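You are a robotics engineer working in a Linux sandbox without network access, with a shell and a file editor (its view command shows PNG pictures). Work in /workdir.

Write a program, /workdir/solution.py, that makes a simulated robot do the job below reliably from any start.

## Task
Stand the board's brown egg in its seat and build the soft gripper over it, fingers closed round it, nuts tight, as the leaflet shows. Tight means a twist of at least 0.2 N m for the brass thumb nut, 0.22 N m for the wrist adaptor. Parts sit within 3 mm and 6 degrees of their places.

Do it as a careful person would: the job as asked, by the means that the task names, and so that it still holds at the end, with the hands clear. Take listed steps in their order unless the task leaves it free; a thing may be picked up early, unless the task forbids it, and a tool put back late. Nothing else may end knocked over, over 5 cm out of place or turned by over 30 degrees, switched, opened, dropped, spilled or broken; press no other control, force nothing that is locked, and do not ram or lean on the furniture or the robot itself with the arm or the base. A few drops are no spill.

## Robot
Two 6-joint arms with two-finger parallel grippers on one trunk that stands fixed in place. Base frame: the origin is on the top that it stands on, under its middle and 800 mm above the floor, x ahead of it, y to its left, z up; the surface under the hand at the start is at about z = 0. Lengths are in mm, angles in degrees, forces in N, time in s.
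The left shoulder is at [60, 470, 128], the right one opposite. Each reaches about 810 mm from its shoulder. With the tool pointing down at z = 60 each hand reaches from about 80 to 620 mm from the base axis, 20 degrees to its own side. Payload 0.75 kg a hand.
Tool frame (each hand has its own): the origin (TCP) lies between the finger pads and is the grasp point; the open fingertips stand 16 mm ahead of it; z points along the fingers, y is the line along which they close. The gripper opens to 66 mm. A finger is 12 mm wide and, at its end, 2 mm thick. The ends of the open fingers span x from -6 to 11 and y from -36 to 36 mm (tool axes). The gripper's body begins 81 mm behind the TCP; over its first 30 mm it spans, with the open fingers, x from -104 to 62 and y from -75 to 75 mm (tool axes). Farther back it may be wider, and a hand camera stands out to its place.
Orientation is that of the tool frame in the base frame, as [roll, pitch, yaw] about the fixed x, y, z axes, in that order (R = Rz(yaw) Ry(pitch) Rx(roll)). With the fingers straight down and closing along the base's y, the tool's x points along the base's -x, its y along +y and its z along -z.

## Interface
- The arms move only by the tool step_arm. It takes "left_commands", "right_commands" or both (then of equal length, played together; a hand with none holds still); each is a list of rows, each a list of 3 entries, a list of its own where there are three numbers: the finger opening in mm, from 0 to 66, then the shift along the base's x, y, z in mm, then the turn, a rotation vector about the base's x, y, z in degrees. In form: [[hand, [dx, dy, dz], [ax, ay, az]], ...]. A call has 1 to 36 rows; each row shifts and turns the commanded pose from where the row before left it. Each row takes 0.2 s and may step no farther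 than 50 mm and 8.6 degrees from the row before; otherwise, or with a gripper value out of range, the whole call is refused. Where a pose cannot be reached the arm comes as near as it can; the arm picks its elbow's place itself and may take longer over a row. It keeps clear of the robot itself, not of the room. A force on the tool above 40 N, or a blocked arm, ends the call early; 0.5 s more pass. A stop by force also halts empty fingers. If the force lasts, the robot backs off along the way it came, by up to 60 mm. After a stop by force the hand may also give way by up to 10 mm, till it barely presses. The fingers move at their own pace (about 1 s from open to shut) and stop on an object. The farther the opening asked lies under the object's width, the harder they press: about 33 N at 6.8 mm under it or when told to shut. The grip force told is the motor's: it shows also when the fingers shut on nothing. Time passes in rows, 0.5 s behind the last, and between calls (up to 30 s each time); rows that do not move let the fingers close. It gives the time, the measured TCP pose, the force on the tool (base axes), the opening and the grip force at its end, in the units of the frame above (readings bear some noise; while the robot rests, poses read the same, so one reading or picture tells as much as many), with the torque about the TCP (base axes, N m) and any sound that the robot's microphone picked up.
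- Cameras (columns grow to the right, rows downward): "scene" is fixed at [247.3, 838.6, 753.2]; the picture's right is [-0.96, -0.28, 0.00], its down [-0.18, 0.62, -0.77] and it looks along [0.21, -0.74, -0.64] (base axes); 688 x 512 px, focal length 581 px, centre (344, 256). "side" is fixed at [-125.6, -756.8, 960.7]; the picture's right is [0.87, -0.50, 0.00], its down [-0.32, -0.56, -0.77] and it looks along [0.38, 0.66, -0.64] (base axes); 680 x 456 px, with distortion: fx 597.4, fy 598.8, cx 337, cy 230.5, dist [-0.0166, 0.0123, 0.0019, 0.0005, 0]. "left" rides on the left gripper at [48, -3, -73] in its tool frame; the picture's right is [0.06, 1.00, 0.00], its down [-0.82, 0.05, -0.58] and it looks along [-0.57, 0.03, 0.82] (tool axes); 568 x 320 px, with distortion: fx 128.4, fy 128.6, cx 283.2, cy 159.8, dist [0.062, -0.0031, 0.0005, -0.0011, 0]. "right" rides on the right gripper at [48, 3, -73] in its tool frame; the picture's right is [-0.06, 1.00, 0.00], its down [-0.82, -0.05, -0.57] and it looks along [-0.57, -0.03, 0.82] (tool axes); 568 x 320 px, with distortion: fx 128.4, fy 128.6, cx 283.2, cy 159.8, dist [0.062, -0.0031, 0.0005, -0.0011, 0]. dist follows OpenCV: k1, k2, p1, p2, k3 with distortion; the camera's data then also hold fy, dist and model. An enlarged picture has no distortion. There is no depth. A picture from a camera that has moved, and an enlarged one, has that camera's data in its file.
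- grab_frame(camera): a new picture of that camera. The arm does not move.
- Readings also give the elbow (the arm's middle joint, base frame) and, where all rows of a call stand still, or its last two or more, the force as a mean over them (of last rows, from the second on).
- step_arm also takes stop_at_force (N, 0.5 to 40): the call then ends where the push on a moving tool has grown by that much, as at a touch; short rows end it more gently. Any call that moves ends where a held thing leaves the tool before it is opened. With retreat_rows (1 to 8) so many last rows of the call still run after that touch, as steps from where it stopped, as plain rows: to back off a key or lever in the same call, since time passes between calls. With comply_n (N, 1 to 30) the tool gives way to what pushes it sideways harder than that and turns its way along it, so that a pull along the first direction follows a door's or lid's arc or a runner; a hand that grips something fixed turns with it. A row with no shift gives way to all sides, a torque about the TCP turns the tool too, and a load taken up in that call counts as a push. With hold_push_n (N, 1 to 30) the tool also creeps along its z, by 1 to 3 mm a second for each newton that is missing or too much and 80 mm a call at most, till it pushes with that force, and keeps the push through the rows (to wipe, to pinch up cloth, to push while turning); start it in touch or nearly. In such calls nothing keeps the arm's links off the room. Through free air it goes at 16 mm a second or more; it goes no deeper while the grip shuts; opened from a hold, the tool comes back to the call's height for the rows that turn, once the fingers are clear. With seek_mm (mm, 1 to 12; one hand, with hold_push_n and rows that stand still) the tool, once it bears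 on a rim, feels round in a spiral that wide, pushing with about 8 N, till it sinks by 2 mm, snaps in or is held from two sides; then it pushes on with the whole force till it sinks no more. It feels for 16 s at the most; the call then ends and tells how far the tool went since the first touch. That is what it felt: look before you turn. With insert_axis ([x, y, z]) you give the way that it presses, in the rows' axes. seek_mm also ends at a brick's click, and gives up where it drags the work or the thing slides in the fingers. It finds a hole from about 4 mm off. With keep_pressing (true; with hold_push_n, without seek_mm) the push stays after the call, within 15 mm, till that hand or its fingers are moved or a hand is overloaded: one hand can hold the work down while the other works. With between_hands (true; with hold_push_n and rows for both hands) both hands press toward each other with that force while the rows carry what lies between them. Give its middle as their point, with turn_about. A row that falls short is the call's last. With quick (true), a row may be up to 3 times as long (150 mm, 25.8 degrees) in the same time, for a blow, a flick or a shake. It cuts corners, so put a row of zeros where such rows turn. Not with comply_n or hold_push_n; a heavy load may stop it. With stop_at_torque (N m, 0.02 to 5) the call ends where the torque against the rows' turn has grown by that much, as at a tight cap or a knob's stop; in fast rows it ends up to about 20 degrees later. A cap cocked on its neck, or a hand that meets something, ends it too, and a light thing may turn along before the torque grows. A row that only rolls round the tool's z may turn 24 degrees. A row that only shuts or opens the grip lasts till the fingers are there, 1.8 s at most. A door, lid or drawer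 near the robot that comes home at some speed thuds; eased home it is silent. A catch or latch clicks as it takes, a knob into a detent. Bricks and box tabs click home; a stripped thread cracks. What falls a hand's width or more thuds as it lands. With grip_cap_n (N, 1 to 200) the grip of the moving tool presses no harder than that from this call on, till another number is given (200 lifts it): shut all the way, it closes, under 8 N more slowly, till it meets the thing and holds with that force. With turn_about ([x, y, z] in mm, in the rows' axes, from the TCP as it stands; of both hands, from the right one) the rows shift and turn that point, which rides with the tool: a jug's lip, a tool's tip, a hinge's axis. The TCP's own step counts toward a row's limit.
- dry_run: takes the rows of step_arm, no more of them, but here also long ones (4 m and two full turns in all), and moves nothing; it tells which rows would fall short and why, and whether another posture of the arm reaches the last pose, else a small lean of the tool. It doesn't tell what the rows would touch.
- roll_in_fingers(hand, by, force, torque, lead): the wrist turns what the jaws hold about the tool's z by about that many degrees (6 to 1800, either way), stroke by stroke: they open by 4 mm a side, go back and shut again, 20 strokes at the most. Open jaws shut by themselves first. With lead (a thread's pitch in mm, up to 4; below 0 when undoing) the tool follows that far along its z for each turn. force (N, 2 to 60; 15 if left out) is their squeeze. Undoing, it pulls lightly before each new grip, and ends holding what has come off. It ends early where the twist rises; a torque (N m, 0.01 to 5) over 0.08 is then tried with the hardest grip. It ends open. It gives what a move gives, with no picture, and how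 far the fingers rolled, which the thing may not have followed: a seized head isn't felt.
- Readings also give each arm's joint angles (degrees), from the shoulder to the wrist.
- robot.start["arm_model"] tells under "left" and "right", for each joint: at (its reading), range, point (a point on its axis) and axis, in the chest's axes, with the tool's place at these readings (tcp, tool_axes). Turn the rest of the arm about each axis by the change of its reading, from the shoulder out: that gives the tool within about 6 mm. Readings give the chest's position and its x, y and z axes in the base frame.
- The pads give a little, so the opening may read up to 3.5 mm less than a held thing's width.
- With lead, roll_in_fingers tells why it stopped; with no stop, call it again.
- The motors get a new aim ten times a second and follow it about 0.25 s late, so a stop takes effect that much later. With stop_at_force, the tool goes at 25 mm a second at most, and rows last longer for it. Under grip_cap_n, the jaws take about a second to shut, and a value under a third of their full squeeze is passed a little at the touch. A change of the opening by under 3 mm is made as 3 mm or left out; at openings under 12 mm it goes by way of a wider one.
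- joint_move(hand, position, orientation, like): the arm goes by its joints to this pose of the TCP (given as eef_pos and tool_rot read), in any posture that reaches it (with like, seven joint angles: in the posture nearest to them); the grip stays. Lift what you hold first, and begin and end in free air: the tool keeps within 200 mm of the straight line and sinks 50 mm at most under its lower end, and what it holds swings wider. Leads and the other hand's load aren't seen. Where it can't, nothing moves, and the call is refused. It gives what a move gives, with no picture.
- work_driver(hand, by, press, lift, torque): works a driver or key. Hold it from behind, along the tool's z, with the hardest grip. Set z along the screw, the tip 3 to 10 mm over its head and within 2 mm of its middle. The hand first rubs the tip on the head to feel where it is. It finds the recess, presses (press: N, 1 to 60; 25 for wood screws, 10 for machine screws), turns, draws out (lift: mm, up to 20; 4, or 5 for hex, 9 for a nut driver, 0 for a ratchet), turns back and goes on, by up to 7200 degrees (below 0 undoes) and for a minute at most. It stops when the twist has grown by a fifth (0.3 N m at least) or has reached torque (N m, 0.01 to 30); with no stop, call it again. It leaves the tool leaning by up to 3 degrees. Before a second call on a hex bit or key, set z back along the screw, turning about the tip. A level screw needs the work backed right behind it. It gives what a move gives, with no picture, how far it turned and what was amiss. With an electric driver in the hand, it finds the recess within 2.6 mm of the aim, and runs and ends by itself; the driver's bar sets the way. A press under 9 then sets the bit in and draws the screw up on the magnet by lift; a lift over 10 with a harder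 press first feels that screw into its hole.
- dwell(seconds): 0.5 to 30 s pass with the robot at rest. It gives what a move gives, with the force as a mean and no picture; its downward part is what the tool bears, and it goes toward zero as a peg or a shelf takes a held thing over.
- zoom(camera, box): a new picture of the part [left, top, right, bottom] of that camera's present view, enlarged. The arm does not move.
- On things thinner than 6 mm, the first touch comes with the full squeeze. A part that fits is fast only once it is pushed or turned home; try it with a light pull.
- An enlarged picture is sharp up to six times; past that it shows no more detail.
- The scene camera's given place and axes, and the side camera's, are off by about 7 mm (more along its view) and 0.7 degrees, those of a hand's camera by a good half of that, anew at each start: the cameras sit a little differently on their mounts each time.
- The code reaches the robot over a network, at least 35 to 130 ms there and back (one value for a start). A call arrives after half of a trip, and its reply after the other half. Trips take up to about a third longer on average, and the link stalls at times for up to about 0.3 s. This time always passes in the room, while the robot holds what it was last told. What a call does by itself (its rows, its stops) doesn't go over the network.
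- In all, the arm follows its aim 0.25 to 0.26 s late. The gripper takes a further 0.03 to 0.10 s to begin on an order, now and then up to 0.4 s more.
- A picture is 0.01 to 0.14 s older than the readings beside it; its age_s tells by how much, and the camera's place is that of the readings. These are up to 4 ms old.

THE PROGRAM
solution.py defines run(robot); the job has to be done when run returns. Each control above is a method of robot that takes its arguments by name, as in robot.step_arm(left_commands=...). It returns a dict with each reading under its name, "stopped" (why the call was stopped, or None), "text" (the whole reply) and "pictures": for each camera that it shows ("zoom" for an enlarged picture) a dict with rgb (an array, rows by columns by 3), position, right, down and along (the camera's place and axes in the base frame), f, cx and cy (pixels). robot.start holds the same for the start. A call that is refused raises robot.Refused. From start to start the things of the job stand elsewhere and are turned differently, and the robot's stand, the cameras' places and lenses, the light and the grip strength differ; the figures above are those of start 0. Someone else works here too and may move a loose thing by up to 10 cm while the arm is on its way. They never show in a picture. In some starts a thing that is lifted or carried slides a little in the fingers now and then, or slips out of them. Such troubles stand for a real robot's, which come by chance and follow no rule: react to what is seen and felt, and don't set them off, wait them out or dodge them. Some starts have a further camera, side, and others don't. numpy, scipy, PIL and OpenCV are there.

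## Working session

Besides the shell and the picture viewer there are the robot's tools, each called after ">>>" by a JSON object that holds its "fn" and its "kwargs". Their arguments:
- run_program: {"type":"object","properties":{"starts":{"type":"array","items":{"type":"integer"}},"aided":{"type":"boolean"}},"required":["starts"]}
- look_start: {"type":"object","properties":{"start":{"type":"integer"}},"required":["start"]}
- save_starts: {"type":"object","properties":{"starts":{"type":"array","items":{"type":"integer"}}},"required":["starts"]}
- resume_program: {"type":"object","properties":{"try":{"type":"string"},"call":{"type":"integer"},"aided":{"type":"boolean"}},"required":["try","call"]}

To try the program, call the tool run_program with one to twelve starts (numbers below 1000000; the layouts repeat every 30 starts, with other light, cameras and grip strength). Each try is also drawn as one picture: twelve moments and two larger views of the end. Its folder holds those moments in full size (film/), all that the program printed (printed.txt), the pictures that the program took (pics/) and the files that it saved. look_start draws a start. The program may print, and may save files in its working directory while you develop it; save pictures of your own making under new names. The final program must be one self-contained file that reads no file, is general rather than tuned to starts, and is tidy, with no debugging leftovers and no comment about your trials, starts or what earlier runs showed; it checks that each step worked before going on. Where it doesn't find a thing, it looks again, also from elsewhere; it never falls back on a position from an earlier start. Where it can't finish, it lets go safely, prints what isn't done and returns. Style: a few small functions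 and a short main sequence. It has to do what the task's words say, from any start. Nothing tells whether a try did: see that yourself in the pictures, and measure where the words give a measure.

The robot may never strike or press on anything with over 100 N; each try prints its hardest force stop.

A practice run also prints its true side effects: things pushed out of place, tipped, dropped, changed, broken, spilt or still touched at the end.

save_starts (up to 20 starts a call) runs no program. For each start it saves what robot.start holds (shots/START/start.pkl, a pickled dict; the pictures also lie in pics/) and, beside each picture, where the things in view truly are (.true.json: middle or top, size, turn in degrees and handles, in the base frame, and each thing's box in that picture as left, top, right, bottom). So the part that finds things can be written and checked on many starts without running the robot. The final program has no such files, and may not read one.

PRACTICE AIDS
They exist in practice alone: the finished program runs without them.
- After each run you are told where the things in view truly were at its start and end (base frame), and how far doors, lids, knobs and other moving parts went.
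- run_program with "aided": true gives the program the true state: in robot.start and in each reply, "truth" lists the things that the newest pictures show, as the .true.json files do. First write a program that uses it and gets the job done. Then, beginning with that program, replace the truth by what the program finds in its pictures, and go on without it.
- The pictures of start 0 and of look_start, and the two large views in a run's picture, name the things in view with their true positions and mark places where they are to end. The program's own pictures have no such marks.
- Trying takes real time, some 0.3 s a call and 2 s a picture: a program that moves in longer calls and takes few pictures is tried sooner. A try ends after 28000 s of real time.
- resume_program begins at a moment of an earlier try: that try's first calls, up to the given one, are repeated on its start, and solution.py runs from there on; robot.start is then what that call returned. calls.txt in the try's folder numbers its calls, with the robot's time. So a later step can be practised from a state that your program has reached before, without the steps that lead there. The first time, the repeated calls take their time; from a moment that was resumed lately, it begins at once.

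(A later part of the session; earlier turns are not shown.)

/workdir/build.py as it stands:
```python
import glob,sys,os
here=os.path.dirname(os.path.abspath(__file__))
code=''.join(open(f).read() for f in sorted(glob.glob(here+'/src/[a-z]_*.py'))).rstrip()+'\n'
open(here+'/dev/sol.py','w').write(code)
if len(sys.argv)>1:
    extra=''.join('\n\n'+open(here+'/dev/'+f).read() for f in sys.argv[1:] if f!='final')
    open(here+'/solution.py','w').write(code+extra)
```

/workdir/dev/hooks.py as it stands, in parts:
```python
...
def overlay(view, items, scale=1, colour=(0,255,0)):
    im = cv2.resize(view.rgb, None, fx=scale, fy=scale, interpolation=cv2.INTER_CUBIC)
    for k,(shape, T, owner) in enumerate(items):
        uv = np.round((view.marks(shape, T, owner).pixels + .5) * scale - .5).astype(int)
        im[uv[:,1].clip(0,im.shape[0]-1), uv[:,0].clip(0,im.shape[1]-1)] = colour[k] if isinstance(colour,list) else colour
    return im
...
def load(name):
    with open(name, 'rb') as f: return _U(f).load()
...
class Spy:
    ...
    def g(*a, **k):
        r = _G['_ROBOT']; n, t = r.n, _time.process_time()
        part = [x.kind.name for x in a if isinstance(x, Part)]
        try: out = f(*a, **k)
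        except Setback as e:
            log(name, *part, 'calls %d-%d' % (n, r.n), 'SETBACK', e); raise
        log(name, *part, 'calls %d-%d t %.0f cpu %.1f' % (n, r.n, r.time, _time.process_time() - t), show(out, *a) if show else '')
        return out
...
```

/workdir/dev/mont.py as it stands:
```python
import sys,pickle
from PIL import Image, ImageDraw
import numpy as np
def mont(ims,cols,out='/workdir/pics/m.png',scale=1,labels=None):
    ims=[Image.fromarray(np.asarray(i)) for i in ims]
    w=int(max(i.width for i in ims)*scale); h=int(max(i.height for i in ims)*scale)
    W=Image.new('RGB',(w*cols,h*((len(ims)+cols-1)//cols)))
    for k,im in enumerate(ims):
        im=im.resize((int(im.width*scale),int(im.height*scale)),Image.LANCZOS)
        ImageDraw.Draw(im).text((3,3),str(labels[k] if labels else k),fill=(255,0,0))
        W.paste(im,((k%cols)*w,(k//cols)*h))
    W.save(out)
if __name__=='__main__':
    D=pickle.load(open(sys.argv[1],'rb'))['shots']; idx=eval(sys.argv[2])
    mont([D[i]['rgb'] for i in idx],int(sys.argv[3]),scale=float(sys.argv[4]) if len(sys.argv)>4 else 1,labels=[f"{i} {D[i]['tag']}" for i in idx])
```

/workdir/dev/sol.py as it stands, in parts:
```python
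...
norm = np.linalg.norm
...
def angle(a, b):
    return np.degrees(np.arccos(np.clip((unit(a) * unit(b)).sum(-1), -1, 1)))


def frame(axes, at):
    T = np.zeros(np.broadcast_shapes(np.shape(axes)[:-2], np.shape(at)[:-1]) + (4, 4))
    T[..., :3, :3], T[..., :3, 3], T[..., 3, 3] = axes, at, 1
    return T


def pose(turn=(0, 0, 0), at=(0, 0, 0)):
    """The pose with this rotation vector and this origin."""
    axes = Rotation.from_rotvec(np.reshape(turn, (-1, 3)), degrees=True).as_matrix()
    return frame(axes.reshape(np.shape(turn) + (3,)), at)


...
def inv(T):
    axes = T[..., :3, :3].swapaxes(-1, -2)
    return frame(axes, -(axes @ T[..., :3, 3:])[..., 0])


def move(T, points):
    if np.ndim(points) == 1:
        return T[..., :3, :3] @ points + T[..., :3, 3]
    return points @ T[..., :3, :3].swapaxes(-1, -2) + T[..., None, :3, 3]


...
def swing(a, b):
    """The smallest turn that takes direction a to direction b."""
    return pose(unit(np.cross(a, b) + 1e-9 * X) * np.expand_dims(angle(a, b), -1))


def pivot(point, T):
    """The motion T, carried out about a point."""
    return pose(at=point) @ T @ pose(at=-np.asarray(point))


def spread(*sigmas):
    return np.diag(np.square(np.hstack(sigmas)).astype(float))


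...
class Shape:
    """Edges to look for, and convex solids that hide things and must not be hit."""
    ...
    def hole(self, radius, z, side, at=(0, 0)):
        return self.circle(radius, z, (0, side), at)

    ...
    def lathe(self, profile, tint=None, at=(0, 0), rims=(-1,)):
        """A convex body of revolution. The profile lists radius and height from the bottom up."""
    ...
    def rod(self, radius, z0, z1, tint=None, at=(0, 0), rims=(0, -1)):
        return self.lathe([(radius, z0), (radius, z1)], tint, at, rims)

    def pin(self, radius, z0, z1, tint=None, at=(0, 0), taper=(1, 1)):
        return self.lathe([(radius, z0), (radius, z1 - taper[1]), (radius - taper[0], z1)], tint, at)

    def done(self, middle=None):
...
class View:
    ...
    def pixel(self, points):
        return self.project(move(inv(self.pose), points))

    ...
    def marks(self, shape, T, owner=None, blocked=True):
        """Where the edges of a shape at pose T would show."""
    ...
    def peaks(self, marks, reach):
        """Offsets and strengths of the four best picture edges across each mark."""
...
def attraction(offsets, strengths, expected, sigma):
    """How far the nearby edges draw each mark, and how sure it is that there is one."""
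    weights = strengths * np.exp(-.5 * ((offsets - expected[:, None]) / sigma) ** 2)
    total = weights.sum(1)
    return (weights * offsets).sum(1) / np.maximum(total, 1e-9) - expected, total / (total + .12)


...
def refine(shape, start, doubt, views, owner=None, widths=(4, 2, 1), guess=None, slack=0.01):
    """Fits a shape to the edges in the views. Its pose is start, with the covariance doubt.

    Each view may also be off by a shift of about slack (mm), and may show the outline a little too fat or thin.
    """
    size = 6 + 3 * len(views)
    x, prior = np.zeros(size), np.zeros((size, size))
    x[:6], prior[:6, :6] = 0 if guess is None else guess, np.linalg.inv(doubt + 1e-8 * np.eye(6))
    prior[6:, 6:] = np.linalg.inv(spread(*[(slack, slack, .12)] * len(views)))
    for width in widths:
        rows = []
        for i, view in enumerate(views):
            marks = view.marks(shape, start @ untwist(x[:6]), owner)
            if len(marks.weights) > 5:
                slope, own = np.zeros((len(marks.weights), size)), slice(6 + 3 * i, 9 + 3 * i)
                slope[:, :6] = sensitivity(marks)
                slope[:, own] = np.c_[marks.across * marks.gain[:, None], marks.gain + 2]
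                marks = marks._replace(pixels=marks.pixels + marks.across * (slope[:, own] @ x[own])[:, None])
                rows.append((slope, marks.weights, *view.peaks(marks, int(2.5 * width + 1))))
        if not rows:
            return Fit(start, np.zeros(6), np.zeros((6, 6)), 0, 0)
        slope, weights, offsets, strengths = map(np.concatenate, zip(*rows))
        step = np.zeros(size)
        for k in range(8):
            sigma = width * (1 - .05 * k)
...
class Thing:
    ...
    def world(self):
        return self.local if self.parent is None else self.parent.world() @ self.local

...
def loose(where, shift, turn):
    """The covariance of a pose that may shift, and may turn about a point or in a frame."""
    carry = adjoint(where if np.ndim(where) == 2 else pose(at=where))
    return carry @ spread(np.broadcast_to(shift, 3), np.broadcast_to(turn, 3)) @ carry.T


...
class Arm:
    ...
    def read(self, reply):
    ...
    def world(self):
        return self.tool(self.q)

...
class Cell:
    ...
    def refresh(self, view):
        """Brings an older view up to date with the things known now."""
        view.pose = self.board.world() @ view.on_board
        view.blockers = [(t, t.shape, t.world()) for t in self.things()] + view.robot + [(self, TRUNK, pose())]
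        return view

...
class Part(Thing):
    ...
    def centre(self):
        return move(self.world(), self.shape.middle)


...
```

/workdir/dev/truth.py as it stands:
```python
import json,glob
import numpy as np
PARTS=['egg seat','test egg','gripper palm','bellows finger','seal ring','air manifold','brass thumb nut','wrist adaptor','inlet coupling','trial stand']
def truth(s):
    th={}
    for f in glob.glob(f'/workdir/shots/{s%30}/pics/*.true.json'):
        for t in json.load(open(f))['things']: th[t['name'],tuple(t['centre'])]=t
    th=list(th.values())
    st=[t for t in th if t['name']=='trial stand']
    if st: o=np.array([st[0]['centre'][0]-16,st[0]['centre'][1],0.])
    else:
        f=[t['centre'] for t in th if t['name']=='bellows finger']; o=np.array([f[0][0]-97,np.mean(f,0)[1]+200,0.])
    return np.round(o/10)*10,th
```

```bash
cd /workdir; export OMP_NUM_THREADS=1; python3 - <<'E'
p='src/c_vision.py'; s=open(p).read()
s=s.replace('''    Each view may also be off by a shift of about slack (mm), and may show the outline a little too fat or thin.
    """
    size = 6 + 3 * len(views)''','''    Each view may also be off by a shift of about slack (mm), and may show the shape a little too fat or too big.
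    """
    size = 6 + 4 * len(views)''')
s=s.replace("spread(*[(slack, slack, .12)] * len(views))","spread(*[(slack, slack, .12, .25 / shape.radius)] * len(views))")
s=s.replace('''slice(6 + 3 * i, 9 + 3 * i)
''','''slice(6 + 4 * i, 10 + 4 * i)
                outward = ((marks.pixels - marks.pixels.mean(0)) * marks.across).sum(1)
''').replace("marks.gain[:, None], marks.gain + 2]","marks.gain[:, None], marks.gain + 2, outward]")
open(p,'w').write(s)
E
python3 build.py; cd dev; cat > t24.py <<'E'
from sol import *
exec(open('hooks.py').read())
from mont import mont
from truth import truth
np.set_printoptions(precision=2)
S={'egg seat':'seat','seal ring':'ring','brass thumb nut':'nut','wrist adaptor':'adaptor','inlet coupling':'coupling','test egg':'egg'}
sets={}
for s,name,f,vs in load('id17.pkl'):
    if name in S and f.score>.6:
        for v in vs: v.blockers=[]
        sets.setdefault(S[name],[]).append((f.pose,vs))
for d in ('024_start16','024_start19'):
    c,R=load('../runs/%s/rec.pkl'%d)
    for p in c.parts[3:]:
        vs=[r['view'] for r in R if not r['whole'] and r['n']>40 and norm(r['view'].pixel(p.centre())-r['view'].size/2)<40 and norm(r['view'].pose[:3,3]-p.centre())<260]
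        for v in vs: c.refresh(v); v.blockers=[b for b in v.blockers if b[0] is not p]
        if len(vs)>2: sets.setdefault(p.kind.name,[]).append((p.world(),vs))
def seat(r,r2,h,ri): return Shape().lathe([(r,0),(r2,h)],'black',rims=(0,-1)).hole(ri,h,1).hole(5.2,0,-1).done()
def nut(rc,hc,r,h,ri): return Shape(.7).rod(rc,0,hc).rod(r,hc,h).hole(ri,h,1).hole(ri,0,-1).done()
def ring(r,h,ri,c): return Shape(.5).lathe([(r-c,0),(r,c),(r,h-c),(r-c,h)],rims=(0,-1)).hole(ri,h,1).hole(ri,0,-1).done()
def adaptor(r,h1,r2,h2,rh,hh,rb,hb): return Shape().rod(r,0,h1).rod(r2,h1,h2,rims=(-1,)).rod(rh,h2,hh).pin(rb,hh,hb,taper=(1,2)).hole(4.4,0,-1).done()
def coupling(r,h1,r2,h2,ri): return Shape(.6).rod(r,0,h1).rod(r2,h1,h2).hole(ri,0,-1).done()
M={'seat':(seat,[18,18,28,16]),'nut':(nut,[7.9,5,12.75,15,4.3]),'ring':(ring,[8,10,4.3,.5]),'adaptor':(adaptor,[21,18,20,30,6.7,33,3.5,45]),'coupling':(coupling,[7.4,13.5,8,26,4.5])}
if __name__=='__main__':
  for name in sys.argv[1:]:
    make,x=M[name]; x=np.array(x,float); rows=[]; ims=[]
    for it in range(3):
        sh=make(*x); A=np.eye(len(x))/1.**2; b=np.zeros(len(x)); sc=[]; ims=[]; tilts=[]
        for T,vs in sets[name]:
            T=refine(sh,T,loose(sh.middle,2,3),vs,widths=(4,2,1),slack=1.).pose; tilts.append(round(angle(T[:3,2],Z)))
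            if min(tilts[-1],180-tilts[-1])<6: T=pivot(move(T,sh.middle),swing(T[:3,2],Z*np.sign(T[2,2])))@T
            for v in vs:
                ray=frame(T[:3,:3].T@v.pose[:3,:3],sh.middle)
                f=refine(sh,T,loose(ray,(2,2,.01),.01),[v],widths=(6,3,1.5,1)); sc.append(f.score); m=v.marks(sh,f.pose)
                ims.append(overlay(v,[(sh,f.pose,None)])[:,124:444])
                J=[]
                for k in range(len(x)):
                    m2=v.marks(make(*(x+.04*np.eye(len(x))[k])),f.pose); D=norm(m.points[:,None]-m2.points,axis=2)+2*norm(m.across[:,None]-m2.across,axis=2); j=D.argmin(1)
                    J.append(np.clip(((m2.points[j]-m.points)*m.normals).sum(1)/.04,-1.5,1.5)*m.gain*(D.min(1)<.15))
                J=np.c_[np.array(J).T,m.across,np.ones(len(m.gain))]
                pull,sure=attraction(*v.peaks(m,6),np.zeros(len(m.gain)),2)
                W=J.T*m.weights*sure; H=W@J+np.diag([0]*len(x)+[.01,.01,30]); g=W@pull; n=len(x)
                K=H[:n,n:]@np.linalg.inv(H[n:,n:]); A+=H[:n,:n]-K@H[n:,:n]; b+=g[:n]-K@g[n:]
        x=x+np.linalg.solve(A,b); print(name,x,'score %.3f'%np.mean(sc),len(sc),tilts)
    mont(ims[-15:],5,out='../pics/m_%s.png'%name)
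E
python3 t24.py seat nut ring > o0.txt & python3 t24.py adaptor coupling; wait; cat o0.txt
```

```text
Traceback (most recent call last):
  File "/workdir/dev/t24.py", line 13, in <module>
    c,R=load('../runs/%s/rec.pkl'%d)
        ~~~~^^^^^^^^^^^^^^^^^^^^^^^^
  File "<string>", line 43, in load
  File "<string>", line 23, in persistent_load
IndexError: list index out of range
Traceback (most recent call last):
  File "/workdir/dev/t24.py", line 13, in <module>
    c,R=load('../runs/%s/rec.pkl'%d)
        ~~~~^^^^^^^^^^^^^^^^^^^^^^^^
  File "<string>", line 43, in load
  File "<string>", line 23, in persistent_load
IndexError: list index out of range
```

View /workdir/pics/m_seat.png

```text
The path /workdir/pics/m_seat.png does not exist. Please provide a valid path.
```

```bash
cd /workdir; ls; ls dev src runs | head -150; wc -l src/*; cat build.py
```

```text
build.py
dev
lay.py
pics
runs
sheet.py
shots
solution.py
src
start0
dev:
__pycache__
base.py
cams006.pkl
fit005.pkl
hooks.py
id17.pkl
kin.py
mo.py
mont.py
o0.txt
o1.txt
plot.py
r_exp.py
r_noise.py
r_survey.py
resume.txt
sfit.py
shapes.py
sol.py
t1.py
t10.py
t11.py
t12.py
t13.py
t14.py
t15.py
t16.py
t17.py
t18.py
t19.py
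t2.py
t20.py
t21.py
t22.py
t23.py
t24.py
t3.py
t4.py
t5.py
t6.py
t7.py
t8.py
t9.py
tints.pkl
truth.py
v1.py
v2.py
v3.py
v4.py
vis.py

runs:
001_start0
004_start0
004_start30
005_start0
005_start30
005_start60
005_start90
006_start0
006_start1
006_start22
007_start0
008_start0
008_start7
009_start0
010_start0
011_start0
011_start1
012_start0
013_start0
014_start0
015_start0
016_start0
017_start0
018_start0
019_start0
020_start0
021_start11
021_start13
021_start29
021_start4
022_start16
022_start19
022_start2
022_start24
022_start27
022_start3
022_start6
022_start9
023_start16
024_start16
024_start19

src:
a_geometry.py
b_shapes.py
c_vision.py
d_belief.py
e_arm.py
f_space.py
g_cell.py
h_parts.py
i_handling.py
j_job.py
  134 src/a_geometry.py
  208 src/b_shapes.py
  258 src/c_vision.py
   76 src/d_belief.py
  212 src/e_arm.py
   82 src/f_space.py
  224 src/g_cell.py
  135 src/h_parts.py
  182 src/i_handling.py
   18 src/j_job.py
 1529 total
import glob,sys,os
here=os.path.dirname(os.path.abspath(__file__))
code=''.join(open(f).read() for f in sorted(glob.glob(here+'/src/[a-z]_*.py'))).rstrip()+'\n'
open(here+'/dev/sol.py','w').write(code)
if len(sys.argv)>1:
    extra=''.join('\n\n'+open(here+'/dev/'+f).read() for f in sys.argv[1:] if f!='final')
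    open(here+'/solution.py','w').write(code+extra)
```

```bash
cd /workdir; cat src/a_geometry.py src/b_shapes.py
```

```text
"""Builds the soft gripper on its trial stand, round the board's egg.

Every thing is a small model of edges and convex solids. The models are fitted to the edges in the camera
pictures, and one Kalman filter keeps the places of the things together with the errors of arms and cameras.
Lengths are in mm, angles in degrees, and poses are 4 x 4 matrices, often stacked.
"""
from collections import namedtuple
from functools import lru_cache
from itertools import islice

import cv2
import numpy as np
from scipy.sparse.csgraph import dijkstra
from scipy.spatial import ConvexHull
from scipy.spatial.transform import Rotation

cv2.setNumThreads(1)
X, Y, Z = np.eye(3)
norm = np.linalg.norm


class Setback(Exception):
    """A step did not work out. It may be tried again."""


# ---------------------------------------------------------------------------------------------- geometry

def unit(v):
    return v / np.maximum(norm(v, axis=-1, keepdims=True), 1e-12)


def angle(a, b):
    return np.degrees(np.arccos(np.clip((unit(a) * unit(b)).sum(-1), -1, 1)))


def frame(axes, at):
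    T = np.zeros(np.broadcast_shapes(np.shape(axes)[:-2], np.shape(at)[:-1]) + (4, 4))
    T[..., :3, :3], T[..., :3, 3], T[..., 3, 3] = axes, at, 1
    return T


def pose(turn=(0, 0, 0), at=(0, 0, 0)):
    """The pose with this rotation vector and this origin."""
    axes = Rotation.from_rotvec(np.reshape(turn, (-1, 3)), degrees=True).as_matrix()
    return frame(axes.reshape(np.shape(turn) + (3,)), at)


def about(axis, degrees):
    return pose(np.multiply.outer(degrees, axis))


def along(axis, distance):
    return frame(np.eye(3), np.multiply.outer(distance, axis))


def inv(T):
    axes = T[..., :3, :3].swapaxes(-1, -2)
    return frame(axes, -(axes @ T[..., :3, 3:])[..., 0])


def move(T, points):
    if np.ndim(points) == 1:
        return T[..., :3, :3] @ points + T[..., :3, 3]
    return points @ T[..., :3, :3].swapaxes(-1, -2) + T[..., None, :3, 3]


def twist(T):
    """Origin and rotation vector of a pose, as six numbers."""
    turn = Rotation.from_matrix(T[..., :3, :3].reshape(-1, 3, 3)).as_rotvec(degrees=True)
    return np.concatenate([T[..., :3, 3], turn.reshape(T.shape[:-2] + (3,))], -1)


def untwist(six):
    return pose(six[..., 3:], six[..., :3])


def adjoint(T):
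    """Carries a small twist from the frame T to the frame that T is given in."""
    axes = T[:3, :3]
    return np.block([[axes, np.radians(np.cross(T[:3, 3], axes.T).T)], [np.zeros((3, 3)), axes]])


def swing(a, b):
    """The smallest turn that takes direction a to direction b."""
    return pose(unit(np.cross(a, b) + 1e-9 * X) * np.expand_dims(angle(a, b), -1))


def pivot(point, T):
    """The motion T, carried out about a point."""
    return pose(at=point) @ T @ pose(at=-np.asarray(point))


def spread(*sigmas):
    return np.diag(np.square(np.hstack(sigmas)).astype(float))


def combine(a, b):
    """All products of two stacks of poses."""
    return (a.reshape(-1, 1, 4, 4) @ b.reshape(1, -1, 4, 4)).reshape(-1, 4, 4)


def directions(count):
    """Up, down, and directions spread evenly between."""
    k = np.arange(count)
    return move(about(Z, 137.5 * k) @ about(Y, np.degrees(np.arccos(1 - 2 * k / (count - 1)))), Z)


def arc(radius, first=0, last=330, at=(0, 0), step=30):
    a = np.radians(np.linspace(first, last, int(np.ceil(abs(last - first) / step)) + 1))
    return np.c_[np.cos(a), np.sin(a)] * radius + at


def turned(outline, degrees):
    return np.asarray(outline, float) @ about(Z, degrees)[:2, :2].T


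def thrice(outline):
    return np.vstack([turned(outline, a) for a in (0, 120, 240)])


def rect(x0, x1, y0, y1):
    return np.array([[x0, y0], [x1, y0], [x1, y1], [x0, y1]], float)


def grid(area, step, z=0):
    """Points all over a rect."""
    xs, ys = (np.arange(a, b, step) for a, b in zip(area[0], area[2]))
    return np.stack(np.meshgrid(xs, ys, z, indexing='ij'), -1).reshape(-1, 3)


def within(area, points):
    return ((points[..., :2] > area[0]) & (points[..., :2] < area[2])).all(-1)


# ------------------------------------------------------------------------------------------------ shapes

class Shape:
    """Edges to look for, and convex solids that hide things and must not be hit."""

    def __init__(self, step=1.0):
        self.step = step
        self.edges = np.zeros((0, 10))  # point, tangent, outward, length
        self.rounds = np.zeros((0, 7))  # axis x and y, radius, z, normal r and z, length
        self.corners, self.faces, self.tints = [], [], []

    def line(self, a, b, outward):
        a, b = np.array([a, b], float)
        count = max(1, round(norm(b - a) / self.step))
        points = a + (np.arange(count)[:, None] + .5) / count * (b - a)
        rest = np.r_[unit(b - a), unit(np.array(outward, float)), norm(b - a) / count]
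        self.edges = np.vstack([self.edges, np.c_[points, np.tile(rest, (count, 1))]])
        return self

    def circle(self, radius, z, outward, at=(0, 0)):
        count = max(16, round(2 * np.pi * radius / self.step))
        ray = move(about(Z, np.arange(count) * 360 / count), X)
        self.edges = np.vstack([self.edges, np.c_[
            ray * radius + (*at, z), np.cross(Z, ray), unit(outward[0] * ray + outward[1] * Z),
            np.full(count, 2 * np.pi * radius / count)]])
        return self

    def hole(self, radius, z, side, at=(0, 0)):
        return self.circle(radius, z, (0, side), at)

    def solid(self, points, tint=None):
        hull = ConvexHull(points)
        self.corners.append(hull.points[hull.vertices])
        self.faces.append(hull.equations[np.unique(hull.equations.round(3) + 0., True, axis=0)[1]])
        self.tints.append(tint)
        return self

    def block(self, outline, z0, z1, tint=None):
        return self.solid([(*p, z) for p in outline for z in (z0, z1)], tint)

    def rim(self, outline, z0, z1):
        """The edges of a plate whose outline runs anticlockwise."""
        points = outline[norm(outline - np.roll(outline, 1, 0), axis=1) > 1e-3]
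        after = np.roll(points, -1, 0)
        normals = turned(unit(after - points), -90)
        for p, q, n, before in zip(points, after, normals, np.roll(normals, 1, 0)):
            self.line((*p, z0), (*q, z0), (*n, -1)).line((*p, z1), (*q, z1), (*n, 1))
            if n @ before < .8:
                self.line((*p, z0), (*p, z1), (*(n + before), 0))
        return self

    def plate(self, outline, z0, z1, tint=None):
        return self.rim(outline, z0, z1).block(outline, z0, z1, tint)

    def lathe(self, profile, tint=None, at=(0, 0), rims=(-1,)):
        """A convex body of revolution. The profile lists radius and height from the bottom up."""
        profile = np.array(profile, float)
        for a, b in zip(profile, profile[1:]):
            count = max(1, round(norm(b - a) / self.step))
            points = a + (np.arange(count)[:, None] + .5) / count * (b - a)
            rest = np.r_[turned(unit(b - a), -90), norm(b - a) / count]
            self.rounds = np.vstack([self.rounds, np.c_[np.tile(at, (count, 1)), points,
                                                        np.tile(rest, (count, 1))]])
        for i in rims:
            self.circle(*profile[i], (1, -1 if i == 0 else 1), at)
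        kept = profile[np.unique(np.linspace(0, len(profile) - 1, 7).round().astype(int))]
        return self.solid([(*p, z) for radius, z in kept for p in arc(radius, at=at)], tint)

    def rod(self, radius, z0, z1, tint=None, at=(0, 0), rims=(0, -1)):
        return self.lathe([(radius, z0), (radius, z1)], tint, at, rims)

    def pin(self, radius, z0, z1, tint=None, at=(0, 0), taper=(1, 1)):
        return self.lathe([(radius, z0), (radius, z1 - taper[1]), (radius - taper[0], z1)], tint, at)

    def done(self, middle=None):
        most = max(map(len, self.faces))
        self.planes = np.array([np.resize(f, (most, 4)) for f in self.faces], np.float32)
        middles = [(c.min(0) + c.max(0)) / 2 for c in self.corners]
        self.balls = np.array([(*m, norm(c - m, axis=1).max()) for m, c in zip(middles, self.corners)])
        self.points = np.vstack(self.corners)
        self.middle = Z * ((self.points[:, 2].min() + self.points[:, 2].max()) / 2 if middle is None else middle)
        self.radius = norm(self.points - self.middle, axis=1).max()
        return self

    def hides(self, points, eye):
        """Which of the points the solids hide from the eye."""
        rays, middles = eye - points, self.balls[:, :3]
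        t = np.clip((middles @ rays.T - (points * rays).sum(1)) / (rays * rays).sum(1), 0, 1)
        miss = points + t[..., None] * rays - middles[:, None]
        solid, i = np.nonzero((miss * miss).sum(2) < self.balls[:, 3:] ** 2)
        planes = self.planes[solid]
        a = np.einsum('nkj,nj->nk', planes[..., :3], points[i].astype(np.float32)) + planes[..., 3]
        b = (self.planes[..., :3] @ eye + self.planes[..., 3])[solid]
        t = a / np.where(abs(a - b) < 1e-9, -1e-9, a - b)
        hit = np.where(a > b, t, 0).max(1, initial=0) < np.where(a > b, 1, t).min(1, initial=1)
        return np.bincount(i[hit], minlength=len(points)) > 0

    def outline(self, eye):
        """Points on the edges and contours that the eye sees, with outward normals and seen lengths."""
        points, tangents, outward = np.split(self.edges[:, :9], 3, 1)
        across = np.cross(tangents, unit(points - eye))
        across *= np.where((across * outward).sum(1) < 0, -1, 1)[:, None]
        found = [(points, unit(across), self.edges[:, 9] * norm(across, axis=1), outward)]
        x, y, radius, z, nr, nz, length = self.rounds.T
        cos = (nr * radius + nz * (z - eye[2])) / np.maximum(nr * np.hypot(eye[0] - x, eye[1] - y), 1e-9)
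        seen = abs(cos) < .995
        for side in (1, -1):
            a = np.arctan2(eye[1] - y, eye[0] - x) + side * np.arccos(np.clip(cos, -1, 1))
            c, s = np.cos(a), np.sin(a)
            points, normals = np.c_[x + radius * c, y + radius * s, z], np.c_[nr * c, nr * s, nz]
            lengths = length * norm(np.cross(np.c_[-nz * c, -nz * s, nr], unit(points - eye)), axis=1)
            found.append((points[seen], normals[seen], lengths[seen], normals[seen]))
        points, normals, lengths, outward = map(np.concatenate, zip(*found))
        seen = ~self.hides(points + .25 * outward, eye)
        return points[seen], normals[seen], lengths[seen]


POSTS = thrice([(70, 0)])
RACK_SLOTS = [(100, y) for y in (-256, -200, -144)]
BOARD_EDGE, FOAM_EDGE, EGG_REST = rect(-115, 144.5, -300, 300), rect(-122, 298, -307, 404), (-80.3, 258)


def add_board(shape):
    """The board with its rack, egg rest and mat. The origin lies on the board, under the middle of the stand."""
    shape.plate(BOARD_EDGE, -8, 0).plate(FOAM_EDGE, -23, -8).plate(rect(120, 126, -285, -115), 0, 122, 'metal')
    shape.circle(23, 14, (1, 1), EGG_REST).hole(19, 14, 1, EGG_REST)
    for a in range(0, 360, 60):
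        shape.block(np.r_[arc(23, a, a + 60), arc(21, a, a + 60, step=60)] + EGG_REST, 0, 14, 'metal')
    ends = [-285] + [y + side for _, y in RACK_SLOTS for side in (-11.25, 11.25)] + [-115]
    for a, b in zip(ends[::2], ends[1::2]):
        shape.plate(rect(74, 120, a, b), 116, 122, 'metal')
    return shape


def add_stand(shape):
    foot = np.vstack([arc(18, 0, 345, post, 15) for post in POSTS] + [arc(56, 0, 345, step=15)])
    shape.plate(foot[ConvexHull(foot).vertices], 0, 12, 'metal').pin(4.8, 12, 22, 'metal')
    for post in POSTS:
        shape.rod(8, 12, 152, 'metal', post).pin(4, 152, 174, 'metal', post)
    return shape


def egg_shape():
    a = np.linspace(.04, np.pi - .04, 70)
    up = -np.cos(a)
    profile = np.c_[21.5 * np.sin(a) * (1 - .09 * up - .02 * up * up), 28.5 * (1 + up)]
    return Shape(1.5).lathe(profile, 'shell', rims=()).done()


def palm_shape():
    shape, tine = Shape(1.5), np.array([(32, -16), (56, -16), (56, -10.5), (52, -6.5), (28.8, -6.5)])
    fork = turned(np.vstack([tine, tine[::-1] * (1, -1)]), 60)
    shape.rim(thrice(np.vstack([arc(12, -90, 90, (70, 0), 20), arc(35.8, 19.6, 33.4), fork,
                                arc(35.8, 86.6, 100.4)])), 0, 8).block(arc(28.8), 0, 8, 'white')
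    for a, post in zip((0, 120, 240), POSTS):
        shape.block(turned([*arc(12, -90, 90, (70, 0), 45), (0, 12), (0, -12)], a), 0, 8, 'white')
        shape.hole(4.6, 8, 1, post)
        for side in (1, -1):
            shape.block(turned(np.r_[tine[1:4], [(15, -6.5), (15, -16)]] * (1, side), a + 60), 0, 8, 'white')
    return shape.rod(9, 8, 32, 'white').pin(4, 32, 58).done(6)


def manifold_shape():
    shape = Shape(1.5).block(arc(22), 0, 12, 'white').hole(4.8, 12, 1)
    shape.rim(thrice(np.vstack([arc(11, -90, 90, (40, 0), 20), arc(22, 30, 90, step=15)])), 0, 12)
    for a in (0, 120, 240):
        shape.block(turned([*arc(11, -90, 90, (40, 0), 45), (0, 11), (0, -11)], a), 0, 12, 'white')
        shape.hole(5.1, 12, 1, turned((40, 0), a))
    return shape.done()


def finger_shape():
    """The block and barb of a bellows finger. The bellows hang below and curl toward -x."""
    shape = Shape().plate(rect(-10.7, 10.7, -13.5, 13.5), 0, 16, 'white').pin(4, 16, 35, 'brass', taper=(1.5, 3))
    return shape.solid([(x + dx, y, z) for x, z in ((0, -10), (-3, -60), (-22, -107))
                        for dx in (-10, 10) for y in (-11, 11)], 'white').done()


@lru_cache(64)
def jaws_shape(opening):
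    """The two fingers of a hand in the tool frame, with the parts of the hand that its camera sees."""
    shape = Shape()
    for side in (1, -1):
        def place(*points):
            return (np.array(points, float) + (0, opening / 2, 0)) * (1, side, 1)
        near, far, heel, back, root = place((9.03, -.1, 15.25), (-.81, -.1, 15.25), (9.03, 1.6, 15.25),
                                            (21.01, 27.74, -44), (-26.32, 7.11, -55))
        shape.line(near, far, (0, -side, 1)).line(near, heel, (1, 0, 1))
        shape.line(heel, back, (1, side, .5)).line(far, root, (-1, -side, 0))
        shape.solid([near, far, heel, far + heel - near, back, root, *place((22, 5.5, -44), (-26, 23, -55))],
                    'black')
        shape.solid(place(*[(x, y, z) for x, z in arc(10.8, 0, 345, (17.83, -51.81), 15) for y in (6, 45)]))
        shape.solid(place(*[(x, y, z) for x in (-26, 20) for y in (7, 45) for z in (-50, -80)]))
    return shape.block(rect(-60, 25, -90, 90), -90, -70).done()


BOARD, STAND = add_board(Shape(3)).done(), add_stand(Shape(2)).done()
STATION = add_stand(add_board(Shape(4))).done()
EGG, PALM, MANIFOLD, FINGER = egg_shape(), palm_shape(), manifold_shape(), finger_shape()
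SEAT = Shape().rod(18, 0, 28, 'black').hole(16, 28, 1).hole(5.2, 0, -1).done()
NUT = Shape(.7).rod(7.9, 0, 5, 'brass').rod(12.75, 5, 15, 'brass').hole(4.3, 15, 1).hole(4.3, 0, -1).done()
RING = Shape(.5).lathe([(7.5, 0), (8, .6), (8, 9.4), (7.5, 10)], 'blue', rims=(0, -1))
RING = RING.hole(4.3, 10, 1).hole(4.3, 0, -1).done()
ADAPTOR = Shape().rod(21, 0, 18, 'metal').rod(20, 18, 30, 'metal', rims=(-1,)).rod(6.7, 30, 33, 'brass')
ADAPTOR = ADAPTOR.pin(3.5, 33, 45, 'brass', taper=(1, 2)).hole(4.4, 0, -1).done(16)
COUPLING = Shape(.6).rod(7.4, 0, 13.5, 'metal').rod(8, 13.5, 26, 'blue').hole(4.5, 0, -1).done(18)
```

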